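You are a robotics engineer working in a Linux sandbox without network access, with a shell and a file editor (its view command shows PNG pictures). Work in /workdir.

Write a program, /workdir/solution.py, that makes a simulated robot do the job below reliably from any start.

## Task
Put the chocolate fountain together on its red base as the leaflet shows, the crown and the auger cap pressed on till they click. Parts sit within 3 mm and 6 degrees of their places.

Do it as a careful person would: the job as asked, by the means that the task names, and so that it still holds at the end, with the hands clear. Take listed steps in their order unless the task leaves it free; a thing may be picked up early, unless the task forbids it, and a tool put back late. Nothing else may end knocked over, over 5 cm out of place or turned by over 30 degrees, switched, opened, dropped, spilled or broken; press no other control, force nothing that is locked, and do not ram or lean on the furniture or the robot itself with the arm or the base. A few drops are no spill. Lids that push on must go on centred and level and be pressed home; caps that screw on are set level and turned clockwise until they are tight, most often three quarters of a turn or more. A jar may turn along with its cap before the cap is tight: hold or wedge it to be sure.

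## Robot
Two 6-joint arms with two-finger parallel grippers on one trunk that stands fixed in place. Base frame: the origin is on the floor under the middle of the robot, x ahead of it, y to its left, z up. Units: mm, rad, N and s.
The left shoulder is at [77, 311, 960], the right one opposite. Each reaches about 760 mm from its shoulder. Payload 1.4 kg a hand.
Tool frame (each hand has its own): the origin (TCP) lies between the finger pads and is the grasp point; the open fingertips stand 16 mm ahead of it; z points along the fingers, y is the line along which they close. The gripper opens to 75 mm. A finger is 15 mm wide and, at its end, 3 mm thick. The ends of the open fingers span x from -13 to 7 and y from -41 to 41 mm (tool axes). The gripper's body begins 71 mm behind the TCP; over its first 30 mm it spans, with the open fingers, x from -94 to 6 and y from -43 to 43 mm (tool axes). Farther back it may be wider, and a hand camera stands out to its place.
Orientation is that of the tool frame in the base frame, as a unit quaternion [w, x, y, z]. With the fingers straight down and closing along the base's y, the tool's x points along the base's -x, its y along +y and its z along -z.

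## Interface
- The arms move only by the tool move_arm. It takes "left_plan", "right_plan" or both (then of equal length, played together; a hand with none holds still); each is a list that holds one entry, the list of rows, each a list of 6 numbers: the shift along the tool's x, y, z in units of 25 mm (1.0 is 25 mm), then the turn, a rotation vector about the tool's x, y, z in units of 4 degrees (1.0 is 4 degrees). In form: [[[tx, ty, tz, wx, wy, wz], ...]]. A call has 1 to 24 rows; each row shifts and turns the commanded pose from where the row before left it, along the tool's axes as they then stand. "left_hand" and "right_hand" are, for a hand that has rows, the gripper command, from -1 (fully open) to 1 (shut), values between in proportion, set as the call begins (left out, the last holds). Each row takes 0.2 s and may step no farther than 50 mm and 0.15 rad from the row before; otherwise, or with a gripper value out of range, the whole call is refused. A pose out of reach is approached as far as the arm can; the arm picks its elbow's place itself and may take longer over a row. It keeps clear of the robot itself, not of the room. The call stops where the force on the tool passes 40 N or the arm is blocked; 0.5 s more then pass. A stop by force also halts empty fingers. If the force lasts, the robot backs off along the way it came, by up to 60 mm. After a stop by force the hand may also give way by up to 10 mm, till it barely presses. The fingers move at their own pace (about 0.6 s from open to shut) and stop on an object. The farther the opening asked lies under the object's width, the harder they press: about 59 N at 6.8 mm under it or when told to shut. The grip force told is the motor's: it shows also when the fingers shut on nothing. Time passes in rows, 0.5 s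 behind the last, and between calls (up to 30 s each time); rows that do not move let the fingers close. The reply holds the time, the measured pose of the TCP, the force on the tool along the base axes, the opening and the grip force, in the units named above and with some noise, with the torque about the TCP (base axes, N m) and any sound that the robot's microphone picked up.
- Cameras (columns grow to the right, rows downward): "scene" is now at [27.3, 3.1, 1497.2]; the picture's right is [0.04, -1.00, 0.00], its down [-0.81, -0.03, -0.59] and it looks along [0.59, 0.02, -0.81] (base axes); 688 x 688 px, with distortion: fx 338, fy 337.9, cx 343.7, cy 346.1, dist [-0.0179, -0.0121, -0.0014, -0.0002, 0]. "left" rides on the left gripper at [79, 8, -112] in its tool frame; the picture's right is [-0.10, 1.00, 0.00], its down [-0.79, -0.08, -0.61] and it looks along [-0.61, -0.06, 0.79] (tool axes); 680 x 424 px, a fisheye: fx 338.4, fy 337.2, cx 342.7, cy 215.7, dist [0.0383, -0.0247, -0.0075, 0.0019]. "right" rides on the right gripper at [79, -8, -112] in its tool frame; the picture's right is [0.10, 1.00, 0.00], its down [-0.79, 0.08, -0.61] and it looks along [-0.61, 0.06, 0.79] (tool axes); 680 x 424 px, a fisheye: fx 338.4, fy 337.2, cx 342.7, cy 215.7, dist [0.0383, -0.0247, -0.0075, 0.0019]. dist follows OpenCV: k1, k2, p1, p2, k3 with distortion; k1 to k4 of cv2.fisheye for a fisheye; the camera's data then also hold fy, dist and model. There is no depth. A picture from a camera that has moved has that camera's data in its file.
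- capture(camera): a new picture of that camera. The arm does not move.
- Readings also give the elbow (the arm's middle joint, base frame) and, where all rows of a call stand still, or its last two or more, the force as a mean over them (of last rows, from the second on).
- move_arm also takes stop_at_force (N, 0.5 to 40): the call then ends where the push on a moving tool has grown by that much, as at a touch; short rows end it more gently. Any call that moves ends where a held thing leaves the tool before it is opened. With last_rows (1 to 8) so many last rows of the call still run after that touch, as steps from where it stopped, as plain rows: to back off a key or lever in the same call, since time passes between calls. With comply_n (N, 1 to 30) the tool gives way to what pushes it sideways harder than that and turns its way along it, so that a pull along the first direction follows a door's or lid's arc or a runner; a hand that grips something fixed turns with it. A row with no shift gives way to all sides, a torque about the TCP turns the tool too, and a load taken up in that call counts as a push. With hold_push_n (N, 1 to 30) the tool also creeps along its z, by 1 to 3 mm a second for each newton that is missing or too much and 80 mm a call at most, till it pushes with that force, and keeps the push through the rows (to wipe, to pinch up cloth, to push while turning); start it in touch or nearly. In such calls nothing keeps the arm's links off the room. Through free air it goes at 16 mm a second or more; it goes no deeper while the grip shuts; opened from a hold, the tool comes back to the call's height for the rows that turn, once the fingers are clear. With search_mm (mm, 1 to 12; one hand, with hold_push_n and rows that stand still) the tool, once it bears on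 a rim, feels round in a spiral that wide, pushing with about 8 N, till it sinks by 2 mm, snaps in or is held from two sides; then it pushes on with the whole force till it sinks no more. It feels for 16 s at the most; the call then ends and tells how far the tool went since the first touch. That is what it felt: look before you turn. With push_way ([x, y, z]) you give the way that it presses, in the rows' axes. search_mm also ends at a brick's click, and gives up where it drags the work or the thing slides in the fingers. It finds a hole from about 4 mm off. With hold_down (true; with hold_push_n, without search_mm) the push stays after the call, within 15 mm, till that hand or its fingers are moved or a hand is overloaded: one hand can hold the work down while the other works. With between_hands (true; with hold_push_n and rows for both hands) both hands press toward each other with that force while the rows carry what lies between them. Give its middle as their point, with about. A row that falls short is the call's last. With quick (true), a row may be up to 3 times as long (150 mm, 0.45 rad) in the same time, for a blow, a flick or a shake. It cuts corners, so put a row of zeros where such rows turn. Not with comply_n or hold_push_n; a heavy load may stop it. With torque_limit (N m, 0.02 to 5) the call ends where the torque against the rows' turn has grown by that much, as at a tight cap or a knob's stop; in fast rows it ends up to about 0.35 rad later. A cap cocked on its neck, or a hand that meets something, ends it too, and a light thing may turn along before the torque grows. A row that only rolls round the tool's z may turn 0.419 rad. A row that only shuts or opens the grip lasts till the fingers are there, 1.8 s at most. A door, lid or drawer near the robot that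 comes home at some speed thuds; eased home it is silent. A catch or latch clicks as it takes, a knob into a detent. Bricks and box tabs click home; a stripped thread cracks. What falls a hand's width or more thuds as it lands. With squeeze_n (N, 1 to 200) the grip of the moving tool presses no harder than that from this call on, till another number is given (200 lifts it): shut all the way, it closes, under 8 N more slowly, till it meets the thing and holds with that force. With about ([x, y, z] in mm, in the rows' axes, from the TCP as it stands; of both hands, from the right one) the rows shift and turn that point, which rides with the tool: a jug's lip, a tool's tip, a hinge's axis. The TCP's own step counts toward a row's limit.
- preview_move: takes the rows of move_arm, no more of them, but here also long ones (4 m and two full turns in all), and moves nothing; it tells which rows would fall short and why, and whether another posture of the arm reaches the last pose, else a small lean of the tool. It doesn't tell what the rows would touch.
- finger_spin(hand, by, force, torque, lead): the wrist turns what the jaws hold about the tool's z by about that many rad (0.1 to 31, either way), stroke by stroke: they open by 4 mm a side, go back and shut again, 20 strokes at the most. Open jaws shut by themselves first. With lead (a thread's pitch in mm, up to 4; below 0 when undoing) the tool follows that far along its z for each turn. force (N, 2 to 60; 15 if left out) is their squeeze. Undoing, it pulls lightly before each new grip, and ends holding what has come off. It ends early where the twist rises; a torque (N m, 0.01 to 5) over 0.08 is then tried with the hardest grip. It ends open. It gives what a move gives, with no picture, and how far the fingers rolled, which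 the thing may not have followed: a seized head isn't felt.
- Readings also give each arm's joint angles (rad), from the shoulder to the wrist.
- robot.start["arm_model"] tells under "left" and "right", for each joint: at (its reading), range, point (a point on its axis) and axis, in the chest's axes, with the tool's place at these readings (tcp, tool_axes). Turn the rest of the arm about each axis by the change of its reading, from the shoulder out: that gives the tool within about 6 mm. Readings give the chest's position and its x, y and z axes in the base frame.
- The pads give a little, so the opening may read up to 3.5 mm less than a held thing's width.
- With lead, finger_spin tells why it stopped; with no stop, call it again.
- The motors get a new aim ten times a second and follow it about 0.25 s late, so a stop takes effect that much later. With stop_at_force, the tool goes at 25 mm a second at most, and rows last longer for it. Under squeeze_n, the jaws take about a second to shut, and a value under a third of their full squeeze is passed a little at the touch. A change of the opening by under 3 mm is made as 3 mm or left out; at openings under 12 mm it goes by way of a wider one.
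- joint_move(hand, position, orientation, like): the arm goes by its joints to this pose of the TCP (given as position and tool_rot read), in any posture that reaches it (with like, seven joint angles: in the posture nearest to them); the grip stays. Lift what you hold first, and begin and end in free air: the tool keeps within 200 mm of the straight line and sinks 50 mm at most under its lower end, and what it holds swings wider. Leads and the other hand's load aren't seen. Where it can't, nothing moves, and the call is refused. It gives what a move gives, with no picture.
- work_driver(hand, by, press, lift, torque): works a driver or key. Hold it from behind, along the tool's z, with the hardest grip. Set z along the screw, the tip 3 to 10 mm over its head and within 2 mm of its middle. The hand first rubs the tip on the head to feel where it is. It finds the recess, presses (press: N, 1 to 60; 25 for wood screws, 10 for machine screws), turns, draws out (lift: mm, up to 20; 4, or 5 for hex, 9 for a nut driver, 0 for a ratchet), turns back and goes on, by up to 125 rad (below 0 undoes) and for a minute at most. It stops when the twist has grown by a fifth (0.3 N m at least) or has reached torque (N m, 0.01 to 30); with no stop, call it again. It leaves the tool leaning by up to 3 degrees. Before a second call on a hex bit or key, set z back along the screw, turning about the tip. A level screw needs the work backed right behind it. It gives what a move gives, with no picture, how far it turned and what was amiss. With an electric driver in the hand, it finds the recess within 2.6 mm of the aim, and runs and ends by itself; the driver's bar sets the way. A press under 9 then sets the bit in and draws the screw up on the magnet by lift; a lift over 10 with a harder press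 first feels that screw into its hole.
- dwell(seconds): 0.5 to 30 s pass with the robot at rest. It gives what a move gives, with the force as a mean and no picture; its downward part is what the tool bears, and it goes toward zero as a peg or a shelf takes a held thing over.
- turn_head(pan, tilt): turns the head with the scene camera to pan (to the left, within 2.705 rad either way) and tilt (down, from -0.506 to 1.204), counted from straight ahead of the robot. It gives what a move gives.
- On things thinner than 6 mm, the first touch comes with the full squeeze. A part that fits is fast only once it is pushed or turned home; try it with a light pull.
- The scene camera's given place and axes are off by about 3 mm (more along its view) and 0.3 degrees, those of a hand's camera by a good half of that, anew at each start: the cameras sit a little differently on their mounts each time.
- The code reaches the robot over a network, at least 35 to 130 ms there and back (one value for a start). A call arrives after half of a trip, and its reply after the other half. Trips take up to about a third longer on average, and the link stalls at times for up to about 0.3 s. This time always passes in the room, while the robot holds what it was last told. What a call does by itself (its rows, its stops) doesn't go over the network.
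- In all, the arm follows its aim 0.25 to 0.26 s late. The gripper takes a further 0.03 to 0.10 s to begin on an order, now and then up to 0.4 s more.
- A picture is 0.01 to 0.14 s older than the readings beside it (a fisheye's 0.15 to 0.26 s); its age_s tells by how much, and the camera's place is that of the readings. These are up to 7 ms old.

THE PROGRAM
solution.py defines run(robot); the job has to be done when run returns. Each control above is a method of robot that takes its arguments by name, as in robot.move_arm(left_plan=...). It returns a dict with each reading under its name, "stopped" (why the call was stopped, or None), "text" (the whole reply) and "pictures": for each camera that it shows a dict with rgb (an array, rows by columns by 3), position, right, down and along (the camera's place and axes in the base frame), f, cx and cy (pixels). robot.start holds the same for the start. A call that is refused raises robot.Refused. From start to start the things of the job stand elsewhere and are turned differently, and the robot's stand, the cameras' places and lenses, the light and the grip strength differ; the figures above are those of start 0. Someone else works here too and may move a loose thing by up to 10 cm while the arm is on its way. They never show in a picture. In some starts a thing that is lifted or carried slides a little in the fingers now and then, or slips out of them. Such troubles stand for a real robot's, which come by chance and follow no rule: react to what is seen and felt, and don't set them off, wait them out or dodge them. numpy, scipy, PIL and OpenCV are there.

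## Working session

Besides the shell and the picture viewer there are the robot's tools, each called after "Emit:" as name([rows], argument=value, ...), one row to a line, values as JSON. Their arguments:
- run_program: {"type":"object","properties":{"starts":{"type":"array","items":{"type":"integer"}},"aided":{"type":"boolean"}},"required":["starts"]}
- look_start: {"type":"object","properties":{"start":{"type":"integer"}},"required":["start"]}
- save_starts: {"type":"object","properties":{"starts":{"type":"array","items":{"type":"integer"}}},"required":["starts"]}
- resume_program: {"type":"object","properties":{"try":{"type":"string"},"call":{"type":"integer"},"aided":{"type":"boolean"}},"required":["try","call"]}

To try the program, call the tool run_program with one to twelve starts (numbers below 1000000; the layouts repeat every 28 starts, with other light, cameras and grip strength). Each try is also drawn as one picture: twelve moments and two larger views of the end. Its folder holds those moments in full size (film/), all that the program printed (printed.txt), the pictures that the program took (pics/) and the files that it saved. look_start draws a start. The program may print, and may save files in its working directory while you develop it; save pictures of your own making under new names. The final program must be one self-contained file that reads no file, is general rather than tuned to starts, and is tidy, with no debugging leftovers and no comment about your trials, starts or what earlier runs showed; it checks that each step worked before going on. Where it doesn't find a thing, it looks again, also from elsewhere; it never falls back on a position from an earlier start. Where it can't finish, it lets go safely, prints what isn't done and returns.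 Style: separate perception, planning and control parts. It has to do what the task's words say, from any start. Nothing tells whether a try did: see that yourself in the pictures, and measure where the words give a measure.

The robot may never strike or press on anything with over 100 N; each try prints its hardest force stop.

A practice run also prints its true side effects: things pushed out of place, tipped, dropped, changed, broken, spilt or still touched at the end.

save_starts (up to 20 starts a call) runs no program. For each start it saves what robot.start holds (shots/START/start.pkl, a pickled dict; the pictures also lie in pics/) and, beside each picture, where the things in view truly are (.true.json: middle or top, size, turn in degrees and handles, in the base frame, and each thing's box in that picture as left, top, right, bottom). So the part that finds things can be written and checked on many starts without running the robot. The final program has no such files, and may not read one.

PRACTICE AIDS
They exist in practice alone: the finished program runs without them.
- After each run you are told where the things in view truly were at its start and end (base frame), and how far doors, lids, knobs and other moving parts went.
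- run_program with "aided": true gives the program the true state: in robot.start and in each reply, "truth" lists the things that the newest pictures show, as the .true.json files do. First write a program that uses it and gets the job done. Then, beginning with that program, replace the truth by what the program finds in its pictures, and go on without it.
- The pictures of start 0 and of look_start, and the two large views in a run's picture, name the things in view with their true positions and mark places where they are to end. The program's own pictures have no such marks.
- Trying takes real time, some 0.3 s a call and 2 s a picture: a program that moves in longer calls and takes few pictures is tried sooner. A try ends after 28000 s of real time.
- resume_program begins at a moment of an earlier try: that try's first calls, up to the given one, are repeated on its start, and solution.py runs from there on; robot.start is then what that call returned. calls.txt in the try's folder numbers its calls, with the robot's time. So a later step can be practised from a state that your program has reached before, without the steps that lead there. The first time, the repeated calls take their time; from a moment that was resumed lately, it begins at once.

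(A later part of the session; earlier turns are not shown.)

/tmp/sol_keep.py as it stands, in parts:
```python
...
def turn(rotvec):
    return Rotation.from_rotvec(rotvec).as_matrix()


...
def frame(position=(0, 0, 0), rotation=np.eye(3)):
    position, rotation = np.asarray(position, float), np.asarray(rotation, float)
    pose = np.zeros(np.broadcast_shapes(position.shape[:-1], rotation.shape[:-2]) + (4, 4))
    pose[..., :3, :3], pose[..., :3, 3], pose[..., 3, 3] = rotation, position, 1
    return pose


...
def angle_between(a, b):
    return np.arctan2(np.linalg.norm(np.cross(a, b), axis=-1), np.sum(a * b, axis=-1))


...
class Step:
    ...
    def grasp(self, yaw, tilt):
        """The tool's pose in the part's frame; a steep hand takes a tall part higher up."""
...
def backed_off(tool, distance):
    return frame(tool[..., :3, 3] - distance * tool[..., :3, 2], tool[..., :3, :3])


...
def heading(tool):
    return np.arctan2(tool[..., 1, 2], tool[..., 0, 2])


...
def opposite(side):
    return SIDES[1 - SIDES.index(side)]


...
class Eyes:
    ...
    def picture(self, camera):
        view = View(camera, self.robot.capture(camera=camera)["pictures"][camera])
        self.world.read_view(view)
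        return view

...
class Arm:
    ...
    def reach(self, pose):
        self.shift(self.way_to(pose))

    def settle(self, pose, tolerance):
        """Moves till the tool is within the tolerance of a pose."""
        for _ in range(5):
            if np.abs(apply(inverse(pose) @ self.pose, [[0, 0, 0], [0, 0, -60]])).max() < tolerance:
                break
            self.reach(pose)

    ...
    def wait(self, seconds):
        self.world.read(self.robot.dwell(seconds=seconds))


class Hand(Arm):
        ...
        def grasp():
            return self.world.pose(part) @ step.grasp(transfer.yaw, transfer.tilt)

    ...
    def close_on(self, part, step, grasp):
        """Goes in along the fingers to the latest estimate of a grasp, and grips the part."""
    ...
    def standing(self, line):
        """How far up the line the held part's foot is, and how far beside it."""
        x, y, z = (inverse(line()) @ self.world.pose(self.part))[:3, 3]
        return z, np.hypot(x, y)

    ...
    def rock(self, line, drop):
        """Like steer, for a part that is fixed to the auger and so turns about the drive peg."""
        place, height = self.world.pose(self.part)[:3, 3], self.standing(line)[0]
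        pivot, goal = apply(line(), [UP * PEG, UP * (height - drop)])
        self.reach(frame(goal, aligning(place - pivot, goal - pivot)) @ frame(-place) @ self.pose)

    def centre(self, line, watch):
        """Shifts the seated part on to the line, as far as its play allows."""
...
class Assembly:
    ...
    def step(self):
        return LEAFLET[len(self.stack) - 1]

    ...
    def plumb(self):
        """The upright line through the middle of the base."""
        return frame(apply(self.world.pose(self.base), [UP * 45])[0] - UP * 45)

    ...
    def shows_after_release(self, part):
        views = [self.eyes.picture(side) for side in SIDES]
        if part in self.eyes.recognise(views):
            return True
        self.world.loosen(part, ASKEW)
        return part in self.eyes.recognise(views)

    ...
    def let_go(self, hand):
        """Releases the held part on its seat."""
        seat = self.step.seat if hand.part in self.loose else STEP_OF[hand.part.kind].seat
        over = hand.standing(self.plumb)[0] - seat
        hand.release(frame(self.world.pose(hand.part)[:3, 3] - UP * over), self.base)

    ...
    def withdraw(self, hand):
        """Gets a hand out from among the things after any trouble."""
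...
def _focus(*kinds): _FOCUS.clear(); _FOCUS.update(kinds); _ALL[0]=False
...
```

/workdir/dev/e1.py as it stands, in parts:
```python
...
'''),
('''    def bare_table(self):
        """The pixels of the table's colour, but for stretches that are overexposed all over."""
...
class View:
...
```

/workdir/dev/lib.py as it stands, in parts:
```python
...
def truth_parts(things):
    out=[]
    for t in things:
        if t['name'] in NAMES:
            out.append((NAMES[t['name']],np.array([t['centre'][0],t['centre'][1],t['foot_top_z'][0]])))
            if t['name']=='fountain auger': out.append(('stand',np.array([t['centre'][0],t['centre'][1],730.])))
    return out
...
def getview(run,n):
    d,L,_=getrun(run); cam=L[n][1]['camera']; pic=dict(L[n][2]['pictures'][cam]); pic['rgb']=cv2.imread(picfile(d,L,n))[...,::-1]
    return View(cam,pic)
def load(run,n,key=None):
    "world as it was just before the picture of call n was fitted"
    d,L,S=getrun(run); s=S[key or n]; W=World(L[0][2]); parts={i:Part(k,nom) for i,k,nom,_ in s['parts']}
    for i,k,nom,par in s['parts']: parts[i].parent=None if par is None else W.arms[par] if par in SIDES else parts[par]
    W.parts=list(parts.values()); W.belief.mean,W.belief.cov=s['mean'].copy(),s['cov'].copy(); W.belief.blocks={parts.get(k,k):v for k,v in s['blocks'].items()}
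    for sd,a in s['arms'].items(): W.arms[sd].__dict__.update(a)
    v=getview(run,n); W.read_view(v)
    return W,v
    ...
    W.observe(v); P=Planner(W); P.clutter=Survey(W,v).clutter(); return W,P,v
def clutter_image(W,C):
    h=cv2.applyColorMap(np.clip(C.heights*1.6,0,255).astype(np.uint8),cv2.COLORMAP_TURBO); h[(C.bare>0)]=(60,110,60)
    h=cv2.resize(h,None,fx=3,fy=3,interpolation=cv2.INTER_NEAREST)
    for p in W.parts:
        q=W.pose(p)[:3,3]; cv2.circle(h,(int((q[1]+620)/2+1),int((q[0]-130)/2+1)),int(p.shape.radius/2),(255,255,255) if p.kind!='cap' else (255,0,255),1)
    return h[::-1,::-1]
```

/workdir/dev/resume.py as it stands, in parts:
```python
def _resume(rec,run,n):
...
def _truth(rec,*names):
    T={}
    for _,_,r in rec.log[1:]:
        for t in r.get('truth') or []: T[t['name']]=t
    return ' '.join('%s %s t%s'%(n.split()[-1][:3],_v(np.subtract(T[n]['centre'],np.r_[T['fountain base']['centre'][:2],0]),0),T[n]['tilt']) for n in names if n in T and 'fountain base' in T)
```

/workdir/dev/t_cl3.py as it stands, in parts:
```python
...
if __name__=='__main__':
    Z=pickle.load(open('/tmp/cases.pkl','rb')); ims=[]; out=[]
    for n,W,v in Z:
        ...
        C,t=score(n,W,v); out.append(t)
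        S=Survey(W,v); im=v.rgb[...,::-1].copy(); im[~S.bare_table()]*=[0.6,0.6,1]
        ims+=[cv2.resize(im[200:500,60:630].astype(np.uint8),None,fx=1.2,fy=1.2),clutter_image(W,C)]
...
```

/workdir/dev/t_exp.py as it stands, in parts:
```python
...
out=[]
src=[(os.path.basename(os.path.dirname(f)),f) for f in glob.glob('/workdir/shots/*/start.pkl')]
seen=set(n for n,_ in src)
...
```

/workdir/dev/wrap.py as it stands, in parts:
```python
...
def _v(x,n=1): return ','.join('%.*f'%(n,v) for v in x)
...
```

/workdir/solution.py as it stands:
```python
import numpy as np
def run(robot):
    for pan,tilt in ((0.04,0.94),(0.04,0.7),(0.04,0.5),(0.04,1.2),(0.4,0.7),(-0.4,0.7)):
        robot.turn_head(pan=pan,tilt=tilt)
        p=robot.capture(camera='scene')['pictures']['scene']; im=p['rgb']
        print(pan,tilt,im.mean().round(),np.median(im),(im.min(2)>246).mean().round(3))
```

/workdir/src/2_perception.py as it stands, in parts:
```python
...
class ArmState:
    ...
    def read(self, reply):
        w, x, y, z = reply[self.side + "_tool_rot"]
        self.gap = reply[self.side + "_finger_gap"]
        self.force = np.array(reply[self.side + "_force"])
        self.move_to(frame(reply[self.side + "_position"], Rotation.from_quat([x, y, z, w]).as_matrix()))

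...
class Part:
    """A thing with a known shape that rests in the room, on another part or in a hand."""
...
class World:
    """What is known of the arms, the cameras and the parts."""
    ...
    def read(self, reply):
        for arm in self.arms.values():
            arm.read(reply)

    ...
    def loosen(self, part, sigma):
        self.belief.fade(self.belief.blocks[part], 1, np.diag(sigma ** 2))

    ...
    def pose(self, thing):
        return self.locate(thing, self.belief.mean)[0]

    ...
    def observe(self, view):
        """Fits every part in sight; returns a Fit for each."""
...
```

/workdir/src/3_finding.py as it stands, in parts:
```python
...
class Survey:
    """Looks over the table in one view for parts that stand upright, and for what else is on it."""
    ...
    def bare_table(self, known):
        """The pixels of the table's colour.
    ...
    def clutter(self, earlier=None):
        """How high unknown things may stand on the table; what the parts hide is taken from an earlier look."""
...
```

View /workdir/dev/a.png

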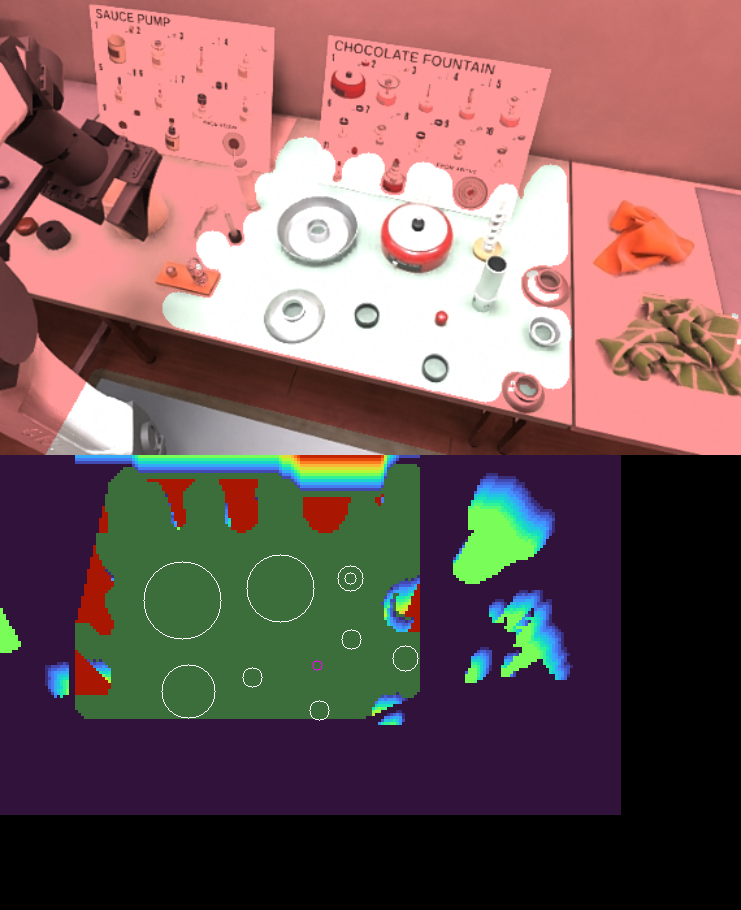

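```bash
cd /workdir/dev; export OMP_NUM_THREADS=1 OPENBLAS_NUM_THREADS=1; sed -i 's/im\[~S.bare_table()\]/im[C.taken[0]]/' t_cl3.py; python t_cl3.py; git -C /workdir status >/dev/null 2>&1 || echo nogit; mkdir -p /tmp/old && cp /workdir/runs/026_start55/solution.py /tmp/old/sol026.py; cat > t_cmp.py <<'E'
from lib import *
import importlib.util,types
src=open('/tmp/old/sol026.py').read(); old=src[src.index('    def bare_table'):src.index('    def clutter')]
ns=dict(globals()); exec('class O:\n'+old,ns)
Z=pickle.load(open('/tmp/cases.pkl','rb')); new=Survey.bare_table; out=[]
for n,W,v in Z:
    S=Survey(W,v); Survey.bare_table=new; a=S.clutter(); Survey.bare_table=lambda s,k:ns['O'].bare_table(s); b=S.clutter()
    out.append(int((a.heights!=b.heights).sum()))
print(out)
E
python t_cmp.py
```

```text
40 13_48:1 bar5 ph 285/150 | 13_48:6 bar5 ph 301/150 | 14_39:1  ph 37/12 | 14_39:6  ph 37/12 | 14_48:1 bar5 ph 0/0 | 14_48:6 bar5 ph 0/0 | 14_49:1  ph 85/150 | 15_30:6  ph 217/150 | 15_33:1  ph 681/150 | 15_33:6  ph 38/12 | 15_34:1  ph 653/150 | 15_35:1  ph 34/12 | 15_35:6  ph 58/84 | 15_36:1  ph 76/24 | 15_36:6  ph 76/24 | 15_39:1  ph 38/12 | 15_39:6  ph 36/12 | 15_46:6 bar5 ph 0/0
nogit
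[0, 0, 0, 0, 0, 0, 0, 0, 0, 0, 0, 0, 0, 0, 0, 0, 0, 0, 0, 0, 0, 0, 0, 0, 0, 0, 0, 0, 0, 0, 0, 0, 0, 0, 0, 0, 0, 0, 0, 0]
```

```bash
cd /workdir/dev; export OMP_NUM_THREADS=1 OPENBLAS_NUM_THREADS=1; cat > t_free.py <<'E'
from lib import *
from multiprocessing import Pool
src=[(os.path.basename(os.path.dirname(f)),f) for f in glob.glob('/workdir/shots/*/start.pkl')]
def one(a):
    n,f=a; st=pickle.load(open(f,'rb')); W=World(st); v=View('scene',st['pictures']['scene'])
    T=json.load(open(glob.glob(os.path.dirname(f)+'/pics/*scene*.true.json')[0])); T=T['things'] if isinstance(T,dict) and 'things' in T else T
    for k,p in truth_parts(T): W.put(Part(k),frame(p),ON_TABLE)
    W.observe(v); C=Survey(W,v).clutter()
    return (C.bare>0).sum()*36/1e4,n,round(float(v.rgb.mean()))
with Pool(2) as p: R=sorted(p.map(one,src))
print([(int(a),n,m) for a,n,m in R[:10]],np.median([r[0] for r in R]))
E
python t_free.py
```

```text
[(18, '1028', 116), (18, '1010', 124), (18, '2', 119), (18, '21', 145), (18, '1021', 134), (19, '1001', 98), (19, '1033', 121), (20, '15', 114), (20, '1024', 106), (20, '1029', 101)] 23.0004
```

```bash
cd /workdir/runs; for s in 55 62; do echo == $s; awk '/MOUNT cap/{f=1} f' 026_start$s/trace.txt | grep -v "see \|held\|travel" | awk '/push/{p=1} p' | tail -n 62 | cut -c1-100 | grep -B3 -A0 "grip.* 38\|REGRIP\|STACK" | grep -v "^--" | tail -32; done
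```

```text
== 55
[662]   steer -0.0 h=219.2 off 0.4,-0.6 ln 0.8,-1.2 stall 0.0 lead -9.0,4.0,-9.6 F -1,-0,0
[663]   steer 0.3 h=219.2 off 0.3,-0.6 ln 0.8,-1.2 stall 0.0 lead -9.6,4.7,-10.1 F -1,-0,1
[664]   steer 0.3 h=218.6 off 0.1,-0.6 ln 0.7,-1.1 stall 0.0 lead -10.6,4.6,-10.3 F -1,-0,1
[667]  grip left 38.0 gap 38.4 at 456.2,87.9,968.3 lead -10.9,4.7,-9.9
[671] REGRIP 3.1,-0.8
[684]  grip left 0 gap 20.5 at 463.4,85.2,974.5 lead -7.9,2.8,-3.5
[687]   steer 0.3 h=219.7 off 0.1,0.1 ln -1.0,-0.2 stall 0.0 lead -8.5,2.9,-4.5 F 1,-1,-0
[690]  grip left 38.0 gap 38.4 at 461.0,86.6,974.9 lead -8.5,2.9,-4.5
[694] REGRIP 3.0,-0.5
[707]  grip left 0 gap 20.5 at 464.2,86.3,975.9 lead -8.4,3.0,-4.7
[710]   steer 0.3 h=219.8 off 0.6,1.0 ln -1.4,-0.5 stall 0.0 lead -8.7,3.4,-5.5 F 2,-1,1
[711]   steer 0.5 h=219.8 off -0.2,0.3 ln -1.7,-0.8 stall 0.0 lead -8.6,3.2,-6.1 F 2,1,1
[714]  grip left 38.0 gap 38.4 at 460.5,86.6,976.0 lead -8.6,3.2,-6.1
[718] REGRIP 3.0,-0.6
[744]   steer 0.1 h=219.2 off 0.1,-0.4 ln -1.2,-0.7 stall 0.0 lead -11.3,3.6,-6.4 F -1,0,-0
[745]   steer 0.4 h=219.2 off 0.1,-0.4 ln -1.2,-0.7 stall 0.0 lead -11.6,4.1,-6.9 F -2,0,0
[746]   steer 0.4 h=219.2 off 0.2,0.1 ln -1.1,-0.7 stall 0.0 lead -12.1,4.0,-7.5 F -0,0,-0
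[749]  grip left 38.0 gap 38.4 at 460.5,86.3,975.7 lead -12.1,4.0,-7.3
[753] REGRIP 3.4,1.4
[769]   steer 0.3 h=219.7 off 1.2,0.6 ln -0.0,-1.9 stall 0.0 lead -13.3,3.1,-4.0 F 2,0,0
[770]   steer 0.9 h=219.3 off -0.5,-0.2 ln -0.5,-2.3 stall 0.0 lead -13.1,3.6,-4.7 F 1,-1,-0
[771]   steer 0.5 h=219.2 off -0.5,-0.3 ln -0.5,-2.3 stall 0.0 lead -12.9,3.6,-5.1 F 0,-1,0
[774]  grip left 38.0 gap 38.4 at 460.8,85.7,974.2 lead -12.9,3.6,-5.1
[778] REGRIP 3.0,-0.6
[796]   steer 0.4 h=219.5 off -0.2,0.5 ln -1.3,-0.1 stall 0.0 lead -12.2,3.1,-8.5 F 0,-0,1
[799]   steer 0.2 h=219.3 off 0.1,0.8 ln -1.0,-0.4 stall 0.0 lead -11.7,3.8,-8.9 F -1,1,1
[800]   steer 0.2 h=219.4 off 0.0,0.3 ln -1.0,-0.5 stall 0.0 lead -12.0,3.4,-9.3 F -2,-0,0
[803]  grip left 38.0 gap 38.4 at 461.4,86.6,975.0 lead -12.0,3.4,-9.3
[807] STACK base 461.9,84.1,729.9 | sml 0.3,0.8,169.0 0.5 | cro 0.4,0.5,197.1 0.3 | cap 1.8,0.3,219.
== 62
[670] REGRIP 1.7,2.8
[706]   steer 0.0 h=219.3 off -0.4,0.2 ln 0.0,0.7 stall 0.0 lead 11.3,-3.9,1.3 F -2,-1,-0
[709]   steer 0.0 h=219.3 off -0.3,0.2 ln -0.0,0.7 stall 0.0 lead 12.0,-4.5,1.2 F -2,1,-0
[710]   steer 0.1 h=219.4 off -0.3,-0.0 ln -0.0,0.8 stall 0.0 lead 12.2,-4.2,1.0 F -1,0,-1
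[711]  grip right 38.0 gap 38.6 at 568.1,-72.1,971.7 lead 12.2,-4.2,1.0
[715] REGRIP 2.3,2.5
[731]   steer 0.3 h=219.0 off 0.3,0.4 ln 0.0,0.2 stall 0.0 lead 12.9,-4.2,2.9 F 4,3,2
[732]   steer 0.1 h=218.8 off -0.4,0.1 ln -0.4,0.1 stall 0.0 lead 13.7,-4.8,3.1 F 2,1,2
[733]   steer -0.1 h=218.6 off -0.8,-0.3 ln -0.2,0.0 stall 0.0 lead 14.4,-4.3,3.4 F -3,-1,-0
[736]  grip right 38.0 gap 38.6 at 567.4,-72.8,974.8 lead 14.2,-4.3,3.3
[740] REGRIP 3.0,2.2
[778]   steer -1.7 h=220.2 off -0.7,0.3 ln 0.3,-0.2 stall 0.0 lead 22.8,-4.6,11.1 F -3,0,-1
[779]   steer -0.2 h=220.5 off -0.6,-0.5 ln 0.3,-0.2 stall 0.0 lead 23.3,-4.4,10.8 F -3,-0,-1
[780]   steer 0.1 h=222.4 off 0.0,-0.6 ln 0.6,-0.2 stall 0.0 lead 23.0,-4.0,8.9 F -3,0,0
[781]  grip right 38.0 gap 37.7 at 568.7,-73.2,971.0 lead 23.0,-4.0,9.0
[785] REGRIP 3.1,2.2
[822]   steer 0.2 h=219.0 off -0.4,-0.0 ln -0.2,-0.4 stall 0.0 lead 29.9,-2.9,5.9 F 1,-1,2
[823]   steer 0.2 h=218.9 off -0.3,0.0 ln -0.2,-0.4 stall 0.0 lead 30.2,-3.1,5.6 F 0,0,1
[826]   steer -0.1 h=218.8 off -0.2,0.1 ln -0.2,-0.4 stall 0.0 lead 30.8,-3.4,5.7 F -0,-1,1
[827]  grip right 38.0 gap 37.4 at 569.1,-71.9,969.0 lead 30.9,-3.4,5.9
[831] STACK base 569.3,-69.3,729.8 | sml 0.5,0.4,168.7 0.4 | cro 0.9,0.3,196.7 0.4 | cap 1.5,0.2,219
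```

```bash
cd /workdir; cat dev/resume.py; cat build.sh; ls dev/*.py | tr '\n' ' '; tail -30 runs/025_start35/solution.py; cat runs/025_start35/printed.txt | head -40; cat runs/024_start35/printed.txt | head -30; sed -n 665,672p runs/026_start55/calls.txt
```

```text
def _resume(rec,run,n):
    "an Assembly as it was just before the picture of call n was fitted"
    d='/workdir/runs/'+run; L=_pk.load(open(d+'/log.pkl','rb')); S=_pk.load(open(d+'/snap.pkl','rb')); s=S[n]
    rec.start=L[0][2]; rec.log[0]=L[0]; A=Assembly(rec); W=A.world
    parts={i:Part(k,nom) for i,k,nom,_ in s['parts']}
    for i,k,nom,par in s['parts']: parts[i].parent=None if par is None else W.arms[par] if par in SIDES else parts[par]
    W.parts=list(parts.values()); W.belief.mean,W.belief.cov=s['mean'].copy(),s['cov'].copy(); W.belief.blocks={parts.get(k,k):v for k,v in s['blocks'].items()}
    for sd,a in s['arms'].items(): W.arms[sd].__dict__.update(a)
    A.base=[p for p in W.parts if p.kind=='base'][0]; A.stand=[p for p in W.parts if p.kind=='stand'][0]
    on=sorted(W.carried(A.base),key=lambda p:(round(W.pose(p)[2,3]/8),p.kind!='auger',W.pose(p)[2,3])); A.stack=[A.base]; rest=[p for p in W.parts if p not in on and p.kind not in('base','stand')]; A.loose=[]
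    for st in LEAFLET:
        p=[p for p in on if p.kind==st.kind]
        if p and not A.loose: A.stack.append(p[0]); on.remove(p[0])
        else: p=[p for p in rest+on if p.kind==st.kind and p not in A.loose]; A.loose.append(p[0] if p else Part(st.kind))
    key=max(k for k in S if isinstance(k,tuple) and k[1]<=n); h=S[key].astype(int)
    A.planner.clutter=Clutter(Survey.AREA[0],h,h<250,np.unpackbits(S['after%d'%key[1]]['taken'])[:2*688*688].reshape(2,688,688)>0)
    return A
def _truth(rec,*names):
    T={}
    for _,_,r in rec.log[1:]:
        for t in r.get('truth') or []: T[t['name']]=t
    return ' '.join('%s %s t%s'%(n.split()[-1][:3],_v(np.subtract(T[n]['centre'],np.r_[T['fountain base']['centre'][:2],0]),0),T[n]['tilt']) for n in names if n in T and 'fountain base' in T)
#!/bin/bash
cd /workdir; cat src/[0-8]_*.py > solution.py; [ "$1" = dev ] && cat dev/wrap.py >> solution.py; python3 -c "import ast;ast.parse(open('solution.py').read())"; wc -l solution.py
dev/bundle.py dev/calib0.py dev/calib1.py dev/calib2.py dev/e1.py dev/e2.py dev/e3.py dev/ed.py dev/errm.py dev/explore_lib.py dev/f0.py dev/kin.py dev/lib.py dev/models.py dev/ov.py dev/replay.py dev/resume.py dev/show.py dev/t46.py dev/t56.py dev/t_aug.py dev/t_bar.py dev/t_cap.py dev/t_cl3.py dev/t_clut.py dev/t_clut2.py dev/t_cmp.py dev/t_col.py dev/t_comp.py dev/t_crop.py dev/t_det.py dev/t_edge.py dev/t_exp.py dev/t_fine.py dev/t_fing.py dev/t_fing2.py dev/t_follow.py dev/t_free.py dev/t_heldq.py dev/t_hit.py dev/t_hit2.py dev/t_inn.py dev/t_kin.py dev/t_lag.py dev/t_leaf.py dev/t_maps.py dev/t_mc.py dev/t_near.py dev/t_off.py dev/t_opts.py dev/t_path.py dev/t_plan.py dev/t_prof.py dev/t_q.py dev/t_rows.py dev/t_slide.py dev/t_slide2.py dev/t_slip.py dev/t_snap.py dev/t_stiff.py dev/t_tab.py dev/t_tight.py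 dev/t_track.py dev/vis.py dev/wrap.py dev/x1.py dev/x2.py dev/x3.py dev/x4.py     on=sorted(W.carried(A.base),key=lambda p:(round(W.pose(p)[2,3]/8),p.kind!='auger',W.pose(p)[2,3])); A.stack=[A.base]; rest=[p for p in W.parts if p not in on and p.kind not in('base','stand')]; A.loose=[]
    for st in LEAFLET:
        p=[p for p in on if p.kind==st.kind]
        if p and not A.loose: A.stack.append(p[0]); on.remove(p[0])
        else: p=[p for p in rest+on if p.kind==st.kind and p not in A.loose]; A.loose.append(p[0] if p else Part(st.kind))
    key=max(k for k in S if isinstance(k,tuple) and k[1]<=n); h=S[key].astype(int)
    A.planner.clutter=Clutter(Survey.AREA[0],h,h<250,np.unpackbits(S['after%d'%key[1]]['taken'])[:2*688*688].reshape(2,688,688)>0)
    return A
def _truth(rec,*names):
    T={}
    for _,_,r in rec.log[1:]:
        for t in r.get('truth') or []: T[t['name']]=t
    return ' '.join('%s %s t%s'%(n.split()[-1][:3],_v(np.subtract(T[n]['centre'],np.r_[T['fountain base']['centre'][:2],0]),0),T[n]['tilt']) for n in names if n in T and 'fountain base' in T)
RUN,SNAP,SIDE='020_start35',675,'left'
def _DEV(rec):
    A=_resume(rec,RUN,SNAP); W=A.world; part=A.loose[0]; step=A.step; _focus('cap','crown')
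    hand=A.hands[SIDE]; other=opposite(hand.side); hand.inspect(other); pose=hand.pose; K=hand.state.kinematics
    off=lambda: (inverse(A.plumb())@W.pose(part))[:3,3]
    def rep(f): trace('PRESS',f,'lead %.0f'%np.linalg.norm(_lead(hand)),'off',_v(off()),'F',_v(hand.state.force),'t',rec.log[-1][2]['time'])
    try:
        for f in [3,6,9,12,14,16,18,20]:
            spring=(f-hand.state.push)*hand.state.levers/hand.STIFFNESS; hand.state.push=f; change=0.5*hand.way_to(pose)-spring
            if f<=12: hand.shift(change)
            else:
                down=K.tool(hand.state.q+hand.lead)[:3,:3].T@-UP
                hand.send([hand.STILL]*8,hold_push_n=f,push_way=down.tolist(),hold_down=True)
            rep(f)
        hand.send([]); rep('still')
    except Trouble as e: trace('PRESS',e)
    hand.state.push=0
wall 57 cpu 1
wall 38 cpu 1
665 873.0 s capture
666 873.1 s capture
667 874.9 s move_arm
668 876.9 s move_arm
669 887.5 s dwell
670 887.6 s capture
671 887.7 s capture
672 889.8 s move_arm
```

```bash
cd /workdir; cat > dev/x5.py <<'E'
RUN,SNAP,SIDE='026_start55',670,'left'
def _DEV(rec):
    A=_resume(rec,RUN,SNAP); W=A.world; _focus(); hand=A.hands[SIDE]; cap=A.stack[-1]; step=STEP_OF['cap']; hand.opening=38
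    print([p.kind for p in A.stack][-2:])
    off=lambda: (W.pose(cap)-A.plumb())[:2,3]
    def see():
        W.loosen(cap,TIPPING); ok=A.shows_after_release(cap); return _v(off())+('' if ok else '!')
    print(see(),_truth(rec,'fountain auger','auger cap','fountain tower'))
    g=step.grasp(heading(hand.pose),angle_between(hand.pose[:3,2],-UP))
    for aim in [(-0.8,0.2),(-0.8,0.2),(-1.5,0.3),(-1.5,0.3),(-0.8,0.2),(0,0),(-2.2,0),(0,-1.5),(0,1.5),(-0.8,0.2)]:
        try:
            hand.close_on(cap,step,lambda: frame(W.pose(cap)[:3,3])@g)
            hand.centre(lambda: frame([*aim,0])@A.plumb(),functools.partial(A.watch,hand))
            at=_v(off()); ln=_v(W.pose(cap)[:2,2]/DEG); A.let_go(hand); r=[see()]
            for t in (8,20): hand.wait(t); r.append(see())
            print('aim',aim,'at',at,'ln',ln,'->',' | '.join(r),_truth(rec,'fountain auger','auger cap'))
        except Trouble as e: print(e)
E
./build.sh dev; cat dev/resume.py dev/x5.py >> solution.py; sed -i 's/for part in self.stack:\n            wobbles/&/' solution.py; grep -n "def step" -A2 solution.py
```

```text
2127 solution.py
1779:    def step(self):
1780-        return LEAFLET[len(self.stack) - 1]
1781-
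```

Emit:
resume_program(try="026_start55", call=671, aided=true)

```text
start 55: the program ran to its end; ended at 1452 s after 330 calls; force stops 0; side effects: none; picture: runs/028_start55/film.png
truly, at the start (base frame, mm): fountain base middle [459.0, 82.0, 772.0], turned -109.0 degrees; fountain basin middle [529.0, 273.0, 745.0], turned -90.0 degrees; fountain auger middle [635.0, -155.0, 819.0], turned -76.0 degrees; fountain tower middle [519.0, -233.0, 797.0], turned 151.0 degrees; large tier middle [362.0, 303.0, 743.0], turned -1.0 degrees; tier spacer middle [314.0, 79.0, 738.0], turned 92.0 degrees; medium tier middle [486.0, -74.0, 743.0], turned -87.0 degrees; tier spacer middle [264.0, -91.0, 738.0], turned -38.0 degrees; small tier middle [364.0, -193.0, 743.0], turned -46.0 degrees; fountain crown middle [356.0, -89.0, 742.0], turned 104.0 degrees; auger cap middle [562.0, -143.0, 742.0], turned 105.0 degrees; green tea towel middle [427.0, -408.0, 747.0], its own corners [[406.0, -319.0, 731.0], [365.0, -375.0, 731.0], [500.0, -486.0, 731.0], [525.0, -361.0, 732.0]], 27% lying open; pump spring middle [350.0, 433.0, 768.0], turned -90.0 degrees; pump plunger middle [460.0, 413.0, 774.0], turned -90.0 degrees; small parts board middle [350.0, 463.0, 742.0], turned -90.0 degrees; pump barrel middle [550.0, 413.0, 794.0], turned -90.0 degrees
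truly, at the end (base frame, mm): fountain base middle [459.0, 82.0, 772.0], turned -109.0 degrees; fountain basin middle [459.0, 82.0, 803.0], turned -170.0 degrees; fountain auger middle [460.0, 83.0, 881.0], turned -21.0 degrees; fountain tower middle [460.0, 82.0, 869.0], turned 160.0 degrees; large tier middle [459.0, 82.0, 849.0], turned -8.0 degrees; medium tier middle [460.0, 81.0, 880.0], turned -99.0 degrees; small tier middle [460.0, 82.0, 912.0], turned -27.0 degrees; fountain crown middle [460.0, 82.0, 938.0], turned 111.0 degrees; auger cap middle [461.0, 84.0, 960.0], turned 67.0 degrees; leaflet middle [732.0, 121.0, 863.0], turned -89.0 degrees; pump plunger middle [460.0, 413.0, 774.0], turned -90.0 degrees; pump barrel middle [550.0, 413.0, 794.0], turned -90.0 degrees; pump spring middle [350.0, 433.0, 768.0], turned -90.0 degrees; peg stand middle [632.0, -155.0, 741.0], turned -76.0 degrees; small parts board middle [350.0, 463.0, 742.0], turned -90.0 degrees
['crown', 'cap']
2.9,-0.7 aug 1,0,881 t2 cap 4,-1,961 t2 tow 1,0,869 t0
aim (-0.8, 0.2) at -1.2,0.1 ln -1.2,0.7 -> 0.9,2.3 | 0.8,2.4 | 0.8,2.6 aug 1,1,881 t1 cap 2,2,961 t1
aim (-0.8, 0.2) at -0.7,-0.1 ln -0.0,-1.3 -> 0.5,2.5 | 0.3,2.6 | 0.1,2.4 aug 0,1,881 t1 cap 1,2,961 t1
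aim (-1.5, 0.3) at -1.5,0.2 ln -0.5,-1.1 -> -0.0,1.5 | -0.0,1.7 | -0.0,1.5 aug 0,1,881 t1 cap 1,1,961 t1
aim (-1.5, 0.3) at -1.7,0.6 ln -0.5,1.1 -> 0.1,2.6 | 0.1,2.6 | 0.0,2.4 aug 0,1,881 t1 cap 1,2,961 t1
aim (-0.8, 0.2) at -0.8,-0.1 ln -0.4,-0.7 -> 0.3,2.4 | 0.2,2.4 | 0.2,2.4 aug 0,1,881 t1 cap 1,2,961 t1
aim (0, 0) at -0.4,-0.0 ln 0.1,-1.3 -> 2.6,1.6 | 2.5,1.6 | 2.5,1.6 aug 1,1,881 t2 cap 3,2,960 t2
aim (-2.2, 0) at -2.0,-0.1 ln -1.5,-0.4 -> 2.1,1.4 | 2.1,1.3 | 2.1,1.2 aug 1,1,881 t1 cap 3,2,960 t1
aim (0, -1.5) at 0.1,-1.9 ln 0.2,0.1 -> 2.2,1.3 | 2.2,1.3 | 2.0,1.4 aug 1,1,881 t1 cap 3,2,960 t1
aim (0, 1.5) at -0.1,1.8 ln -0.8,1.0 -> 0.2,2.4 | 0.1,2.5 | 0.1,2.4 aug 0,1,881 t1 cap 1,2,961 t1
aim (-0.8, 0.2) at -1.2,0.4 ln -0.1,-0.2 -> 1.0,2.4 | 1.0,2.3 | 0.8,2.3 aug 1,1,881 t1 cap 2,2,960 t1
wall 579 cpu 22
```

```bash
cd /workdir; cat > dev/x5.py <<'E'
RUN,SNAP,SIDE='026_start55',670,'left'
def _DEV(rec):
    A=_resume(rec,RUN,SNAP); W=A.world; _focus(); hand=A.hands[SIDE]; cap=A.stack[-1]; step=STEP_OF['cap']; hand.opening=38
    off=lambda: (W.pose(cap)-A.plumb())[:2,3]
    def see():
        W.loosen(cap,TIPPING); ok=A.shows_after_release(cap); return _v(off())+('' if ok else '!')
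    def tr():
        hand.eyes.picture(opposite(SIDE)); T={t['name']:t for t in rec.log[-1][2]['truth']}; return _truth(rec,'fountain auger','auger cap')
    print(see(),'yaw %.0f'%(heading(hand.pose)/DEG))
    g=step.grasp(heading(hand.pose),angle_between(hand.pose[:3,2],-UP))
    def squeeze(n): W.read(rec.move_arm(**{SIDE+'_plan':[[[0,0,0.002,0,0,0]]]},squeeze_n=n))
    for mode in ['light']*4+['lift']*4+['lightlift']*3:
        try:
            squeeze(4 if 'light' in mode else 200)
            hand.close_on(cap,step,lambda: frame(W.pose(cap)[:3,3])@g)
            if 'lift' in mode:
                h=hand.standing(A.plumb)[0]; p=hand.pose
                for _ in range(3): hand.rock(A.plumb,hand.standing(A.plumb)[0]-h-2.5)
                up=hand.standing(A.plumb)[0]-h
                for _ in range(3): hand.rock(A.plumb,hand.standing(A.plumb)[0]-h)
            hand.centre(A.plumb,functools.partial(A.watch,hand))
            at=_v(off()); ln=_v(W.pose(cap)[:2,2]/DEG); t0=tr(); A.let_go(hand)
            print(mode,'at',at,'ln',ln,t0,'->',see(),tr())
        except Trouble as e: print(mode,e); A.withdraw(hand)
E
./build.sh dev; cat dev/resume.py dev/x5.py >> solution.py
```

```text
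2127 solution.py
```

Emit:
resume_program(try="026_start55", call=671, aided=true)

```text
start 55: the program ran to its end; ended at 1229 s after 352 calls; force stops 0; side effects: none; picture: runs/029_start55/film.png
truly, at the start (base frame, mm): fountain base middle [459.0, 82.0, 772.0], turned -109.0 degrees; fountain basin middle [529.0, 273.0, 745.0], turned -90.0 degrees; fountain auger middle [635.0, -155.0, 819.0], turned -76.0 degrees; fountain tower middle [519.0, -233.0, 797.0], turned 151.0 degrees; large tier middle [362.0, 303.0, 743.0], turned -1.0 degrees; tier spacer middle [314.0, 79.0, 738.0], turned 92.0 degrees; medium tier middle [486.0, -74.0, 743.0], turned -87.0 degrees; tier spacer middle [264.0, -91.0, 738.0], turned -38.0 degrees; small tier middle [364.0, -193.0, 743.0], turned -46.0 degrees; fountain crown middle [356.0, -89.0, 742.0], turned 104.0 degrees; auger cap middle [562.0, -143.0, 742.0], turned 105.0 degrees; green tea towel middle [427.0, -408.0, 747.0], its own corners [[406.0, -319.0, 731.0], [365.0, -375.0, 731.0], [500.0, -486.0, 731.0], [525.0, -361.0, 732.0]], 27% lying open; pump spring middle [350.0, 433.0, 768.0], turned -90.0 degrees; pump plunger middle [460.0, 413.0, 774.0], turned -90.0 degrees; small parts board middle [350.0, 463.0, 742.0], turned -90.0 degrees; pump barrel middle [550.0, 413.0, 794.0], turned -90.0 degrees
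truly, at the end (base frame, mm): fountain base middle [459.0, 82.0, 772.0], turned -109.0 degrees; fountain basin middle [459.0, 82.0, 803.0], turned -170.0 degrees; fountain auger middle [460.0, 83.0, 881.0], turned -21.0 degrees; fountain tower middle [460.0, 82.0, 869.0], turned 160.0 degrees; large tier middle [459.0, 82.0, 849.0], turned -8.0 degrees; medium tier middle [460.0, 81.0, 880.0], turned -99.0 degrees; small tier middle [460.0, 82.0, 912.0], turned -26.0 degrees; fountain crown middle [460.0, 82.0, 938.0], turned 111.0 degrees; auger cap middle [461.0, 84.0, 961.0], turned 67.0 degrees; leaflet middle [732.0, 121.0, 863.0], turned -89.0 degrees; pump barrel middle [550.0, 413.0, 794.0], turned -90.0 degrees; pump plunger middle [460.0, 413.0, 774.0], turned -90.0 degrees; pump spring middle [350.0, 433.0, 768.0], turned -90.0 degrees; peg stand middle [632.0, -155.0, 741.0], turned -76.0 degrees; small parts board middle [350.0, 463.0, 742.0], turned -90.0 degrees
2.9,-0.8 yaw -68
light at 0.4,0.2 ln 0.2,-0.7 aug 0,0,881 t0 cap 1,0,961 t0 -> 2.5,1.7 aug 1,1,881 t1 cap 3,2,960 t1
light at 0.2,0.1 ln -0.8,-0.4 aug 0,0,881 t0 cap 1,0,961 t0 -> 3.1,1.1 aug 2,0,881 t2 cap 4,1,961 t2
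light at -0.2,0.0 ln -0.8,-1.1 aug 0,0,881 t0 cap 0,0,961 t0 -> 3.0,0.1 aug 2,0,881 t1 cap 4,0,960 t1
light at 0.1,-0.1 ln -0.6,0.6 aug 0,0,881 t0 cap 1,-1,961 t0 -> 2.9,0.1 aug 2,0,881 t1 cap 4,0,960 t1
lift at -0.1,0.4 ln -0.5,-1.0 aug 0,0,882 t1 cap 1,0,961 t1 -> 3.0,0.0 aug 2,0,881 t2 cap 4,0,960 t2
lift at -0.2,-0.4 ln -0.8,-0.3 aug 0,0,881 t1 cap 0,-1,961 t0 -> 2.7,-0.8 aug 1,0,881 t2 cap 3,-1,961 t2
lift at -0.3,0.1 ln -0.0,0.1 aug 0,0,882 t0 cap 0,0,961 t1 -> 3.1,0.9 aug 2,0,881 t2 cap 4,1,961 t2
lift at -0.3,0.2 ln -1.2,-0.0 aug 0,0,881 t0 cap 0,0,961 t0 -> 3.1,0.1 aug 2,0,881 t2 cap 4,0,960 t2
lightlift at 0.3,0.1 ln -0.2,0.1 aug 0,0,881 t1 cap 1,0,961 t1 -> 3.1,0.9 aug 2,1,881 t2 cap 4,1,961 t2
lightlift at -0.0,-0.2 ln -0.7,0.1 aug 0,0,881 t1 cap 1,0,961 t1 -> 2.5,1.7 aug 1,1,881 t2 cap 3,2,960 t2
lightlift at -0.1,-0.4 ln 0.0,-0.8 aug 0,-1,881 t1 cap 1,-1,961 t1 -> 1.6,2.0 aug 1,1,881 t2 cap 2,2,961 t2
wall 500 cpu 13
```

```bash
cd /workdir/runs; ls 026_start55 026_start55/film | head -30; for d in 018* 020* 026*; do echo "$d $(grep -E 'PICK cap' $d/trace.txt | tail -1 | cut -d' ' -f5-9) $(grep STACK $d/trace.txt | tail -1 | cut -d'|' -f3-) $(grep REGRIP $d/trace.txt | head -1)"; done; cat ../dev/t_off.py | head -20
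```

```text
026_start55:
calls.txt
film
film.png
log.pkl
pics
printed.txt
snap.pkl
solution.py
trace.txt

026_start55/film:
00_0s.png
01_55s.png
02_90s.png
03_145s.png
04_202s.png
05_300s.png
06_410s.png
07_576s.png
08_663s.png
09_787s.png
10_888s.png
11_1078s.png
018_start37 right tilt 48 yaw 24  cro 0.3,-0.2,196.9 0.5 | cap 0.1,-0.7,219.0 0.3 t=928 
018_start38 right tilt 48 yaw -6  cro 0.6,-0.5,196.9 0.5 | cap -0.6,-0.9,219.2 0.2 t=946 
018_start40 right tilt 48 yaw 0  cro 0.4,-0.9,196.9 0.3 | cap -0.4,-1.5,219.3 0.2 t=932 
018_start42 right tilt 48 yaw 24  cro -0.2,-0.3,196.9 0.5 | cap 0.9,1.7,219.1 0.9 t=947 
018_start43 left tilt 48 yaw -60  cro -0.4,-0.7,197.4 0.6 | cap -1.1,-0.7,219.4 0.5 t=974 
018_start44 left tilt 48 yaw -24  cro 0.1,-0.7,196.8 0.8 | cap -0.1,0.0,219.2 0.2 t=919 
018_start46 left tilt 48 yaw -54  cro -0.4,0.0,197.0 0.4 | cap 1.7,1.5,219.2 1.1 t=1046 
018_start47 right tilt 48 yaw 36  cro 0.2,0.2,196.8 0.5 | cap -0.2,0.3,219.0 0.4 t=1009 
018_start49 left tilt 48 yaw -90  cro -0.4,-0.4,196.8 0.6 | cap 1.2,0.8,219.3 0.7 t=1053 
018_start50 left tilt 48 yaw -54  cro 0.5,-0.5,196.7 0.3 | cap -0.7,-0.5,218.8 0.5 t=876 
018_start51 right tilt 48 yaw 12  cro -0.2,-0.4,197.3 0.4 | cap -0.4,0.5,219.0 0.4 t=990 
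018_start53 right tilt 48 yaw -30  cro 0.3,-0.3,197.1 0.2 | cap -0.8,-0.2,219.3 0.1 t=991 
020_start30 right tilt 48 yaw 24  cro -0.1,-0.1,197.0 0.8 | cap 0.7,2.9,219.6 0.8 t=937 
020_start33 left tilt 48 yaw -42  cro 0.3,0.4,197.2 0.2 | cap -0.8,0.5,219.2 0.4 t=938 
020_start34 right tilt 48 yaw -6  cro -0.0,0.4,196.7 0.4 | cap 0.6,2.5,219.0 1.0 t=1024 
020_start35 left tilt 48 yaw -42  cro 0.7,-0.3,196.9 0.5 | cap 0.8,0.1,219.7 0.3 t=988 
020_start36 right tilt 48 yaw 60  cro -0.3,-0.1,196.8 0.6 | cap -0.8,0.0,219.0 0.1 t=892 
020_start39 right tilt 48 yaw 24  cro 0.3,-1.4,197.1 0.2 | cap -1.0,-1.7,219.1 0.4 t=922 
020_start41 right tilt 48 yaw 66  cro -0.4,-0.0,196.9 0.6 | cap 0.1,-0.6,219.1 0.3 t=979 
020_start42 right tilt 48 yaw 24  cro 0.1,0.3,196.9 0.6 | cap 1.2,-0.8,219.1 0.4 t=934 
020_start46 left tilt 20 yaw -48  med 0.6,1.0,137.5 0.2 | spa 0.9,0.6,164.8 0.1 t=828 
020_start49 left tilt 48 yaw -90  cro -0.7,0.3,196.9 0.2 | cap -0.5,0.1,219.0 0.4 t=1013 
026_start55 left tilt 48 yaw -30  cro 0.4,0.5,197.1 0.3 | cap 1.8,0.3,219.3 0.3 t=1722 [671] REGRIP 3.1,-0.8
026_start56   
026_start57 left tilt 48 yaw -54  cro 1.0,0.4,197.0 0.4 | cap 0.3,0.1,218.9 0.5 t=1693 [716] REGRIP 3.1,-1.5
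026_start58 left tilt 48 yaw -42  cro 0.7,0.4,197.3 0.3 | cap -0.5,0.2,219.2 0.8 t=1675 
026_start59 left tilt 48 yaw -54  cro -0.2,1.3,196.9 0.5 | cap -0.6,0.2,218.9 0.8 t=1603 
026_start60 right tilt 48 yaw -18  cro 0.7,0.5,196.9 0.3 | cap 0.4,-0.3,219.0 0.3 t=1630 
026_start61 left tilt 48 yaw -42  cro 0.6,0.1,197.1 0.5 | cap -0.2,0.2,219.1 1.0 t=1648 
026_start62 right tilt 48 yaw -6  cro 0.9,0.3,196.7 0.4 | cap 1.5,0.2,219.1 0.4 t=1810 [670] REGRIP 1.7,2.8
026_start63 left tilt 48 yaw -42  cro 1.0,0.1,196.8 0.5 | cap 0.9,0.1,218.8 1.0 t=1593 
026_start64 left tilt 48 yaw -102  cro 0.7,0.9,196.8 0.5 | cap 0.1,0.4,218.8 0.5 t=1579 
026_start65 left tilt 38 yaw -24  cro 0.1,0.7,196.7 0.5 | cap -0.8,0.0,219.0 0.2 t=1596 
026_start66 right tilt 48 yaw -6  cro 0.8,-0.1,197.1 0.3 | cap -0.5,0.3,219.3 0.2 t=1562 
import sys,glob,re,numpy as np
for d in sorted(glob.glob('/workdir/runs/%s*'%sys.argv[1])):
    out=[]
    for l in open(d+'/trace.txt'):
        if 'STACK' in l:
            k,p,a=l.split('|')[-1].split()[:3]; p=np.array(p.split(','),float); out.append('%s %4.1f,%4.1f'%(k[:2],p[0],p[1])+('*' if np.hypot(*p[:2])>2 else ' '))
    print(d[-2:],' '.join(out))
```

```bash
cd /workdir; cat > dev/x5.py <<'E'
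RUN,SNAP,SIDE='026_start55',670,'left'
def _DEV(rec):
    A=_resume(rec,RUN,SNAP); W=A.world; _focus(); hand=A.hands[SIDE]; cap=A.stack[-1]; step=STEP_OF['cap']; hand.opening=38
    off=lambda: (W.pose(cap)-A.plumb())[:2,3]
    def see():
        W.loosen(cap,TIPPING); ok=A.shows_after_release(cap); return _v(off())+('' if ok else '!')
    def tr():
        hand.eyes.picture(opposite(SIDE)); T={t['name']:t for t in rec.log[-1][2]['truth']}; return _truth(rec,'fountain auger','auger cap')+' turn %s'%T['fountain auger'].get('turn')
    print(see(),'yaw %.0f'%(heading(hand.pose)/DEG)); tr(); print([t for t in rec.log[-1][2]['truth'] if 'auger' in t['name']][0])
    g=step.grasp(heading(hand.pose),angle_between(hand.pose[:3,2],-UP))
    for by in [15]*10:
        try:
            hand.settle(backed_off(frame(W.pose(cap)[:3,3])@g,40),3)
            hand.close_on(cap,step,lambda: frame(W.pose(cap)[:3,3])@g)
            hand.rock(A.plumb,0)
            for _ in range(3):
                p=W.pose(cap)[:3,3]; hand.reach(frame(p,turn(UP*by/3*DEG))@frame(-p)@hand.pose); hand.rock(A.plumb,0)
            hand.centre(A.plumb,functools.partial(A.watch,hand))
            at=_v(off()); A.let_go(hand)
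            print('at',at,'->',see(),tr())
        except Trouble as e: print(e); A.withdraw(hand)
E
./build.sh dev; cat dev/resume.py dev/x5.py >> solution.py
```

```text
2127 solution.py
```

Emit:
resume_program(try="026_start55", call=671, aided=true)

```text
start 55: the program ran to its end; ended at 1273 s after 350 calls; force stops 0; side effects: none; picture: runs/030_start55/film.png
truly, at the start (base frame, mm): fountain base middle [459.0, 82.0, 772.0], turned -109.0 degrees; fountain basin middle [529.0, 273.0, 745.0], turned -90.0 degrees; fountain auger middle [635.0, -155.0, 819.0], turned -76.0 degrees; fountain tower middle [519.0, -233.0, 797.0], turned 151.0 degrees; large tier middle [362.0, 303.0, 743.0], turned -1.0 degrees; tier spacer middle [314.0, 79.0, 738.0], turned 92.0 degrees; medium tier middle [486.0, -74.0, 743.0], turned -87.0 degrees; tier spacer middle [264.0, -91.0, 738.0], turned -38.0 degrees; small tier middle [364.0, -193.0, 743.0], turned -46.0 degrees; fountain crown middle [356.0, -89.0, 742.0], turned 104.0 degrees; auger cap middle [562.0, -143.0, 742.0], turned 105.0 degrees; green tea towel middle [427.0, -408.0, 747.0], its own corners [[406.0, -319.0, 731.0], [365.0, -375.0, 731.0], [500.0, -486.0, 731.0], [525.0, -361.0, 732.0]], 27% lying open; pump spring middle [350.0, 433.0, 768.0], turned -90.0 degrees; pump plunger middle [460.0, 413.0, 774.0], turned -90.0 degrees; small parts board middle [350.0, 463.0, 742.0], turned -90.0 degrees; pump barrel middle [550.0, 413.0, 794.0], turned -90.0 degrees
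truly, at the end (base frame, mm): fountain base middle [459.0, 82.0, 772.0], turned -109.0 degrees; fountain basin middle [459.0, 82.0, 803.0], turned -170.0 degrees; fountain auger middle [460.0, 82.0, 881.0], turned 126.0 degrees; fountain tower middle [460.0, 82.0, 869.0], turned 160.0 degrees; large tier middle [459.0, 82.0, 849.0], turned -8.0 degrees; medium tier middle [460.0, 82.0, 880.0], turned -99.0 degrees; small tier middle [461.0, 83.0, 912.0], turned -26.0 degrees; fountain crown middle [460.0, 82.0, 938.0], turned 111.0 degrees; auger cap middle [462.0, 83.0, 961.0], turned -146.0 degrees; leaflet middle [732.0, 121.0, 863.0], turned -89.0 degrees; pump plunger middle [460.0, 413.0, 774.0], turned -90.0 degrees; pump barrel middle [550.0, 413.0, 794.0], turned -90.0 degrees; pump spring middle [350.0, 433.0, 768.0], turned -90.0 degrees; peg stand middle [632.0, -155.0, 741.0], turned -76.0 degrees; small parts board middle [350.0, 463.0, 742.0], turned -90.0 degrees
2.9,-0.8 yaw -68
{'name': 'fountain auger', 'centre': [460.0, 82.0, 881.0], 'size': [27.0, 26.0, 158.0], 'yaw': -21.0, 'tilt': 2, 'foot_top_z': [802.0, 960.0]}
at -0.4,-0.0 -> -0.9,0.6 aug 0,0,881 t0 cap 0,0,961 t0 turn None
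at -0.3,0.2 -> 2.6,1.9 aug 1,1,881 t2 cap 3,2,960 t2 turn None
at -0.4,0.3 -> -0.5,0.3 aug 0,0,881 t0 cap 0,0,961 t0 turn None
at -0.1,0.4 -> 2.7,0.8 aug 1,1,881 t2 cap 4,1,961 t2 turn None
at -0.4,-0.1 -> -1.2,0.6 aug -1,0,881 t0 cap -1,0,961 t0 turn None
at -0.2,-0.3 -> 2.2,0.7 aug 1,0,881 t2 cap 3,1,961 t2 turn None
at -0.3,-0.1 -> -1.2,-0.2 aug -1,0,881 t0 cap 0,0,961 t0 turn None
at 0.0,-0.2 -> 0.3,0.1 aug 0,0,881 t1 cap 1,0,961 t1 turn None
at -0.0,-0.2 -> -0.9,0.1 aug 0,0,881 t0 cap 0,0,961 t0 turn None
at -0.0,0.1 -> 2.5,0.7 aug 1,0,881 t2 cap 3,1,961 t2 turn None
wall 592 cpu 11
```

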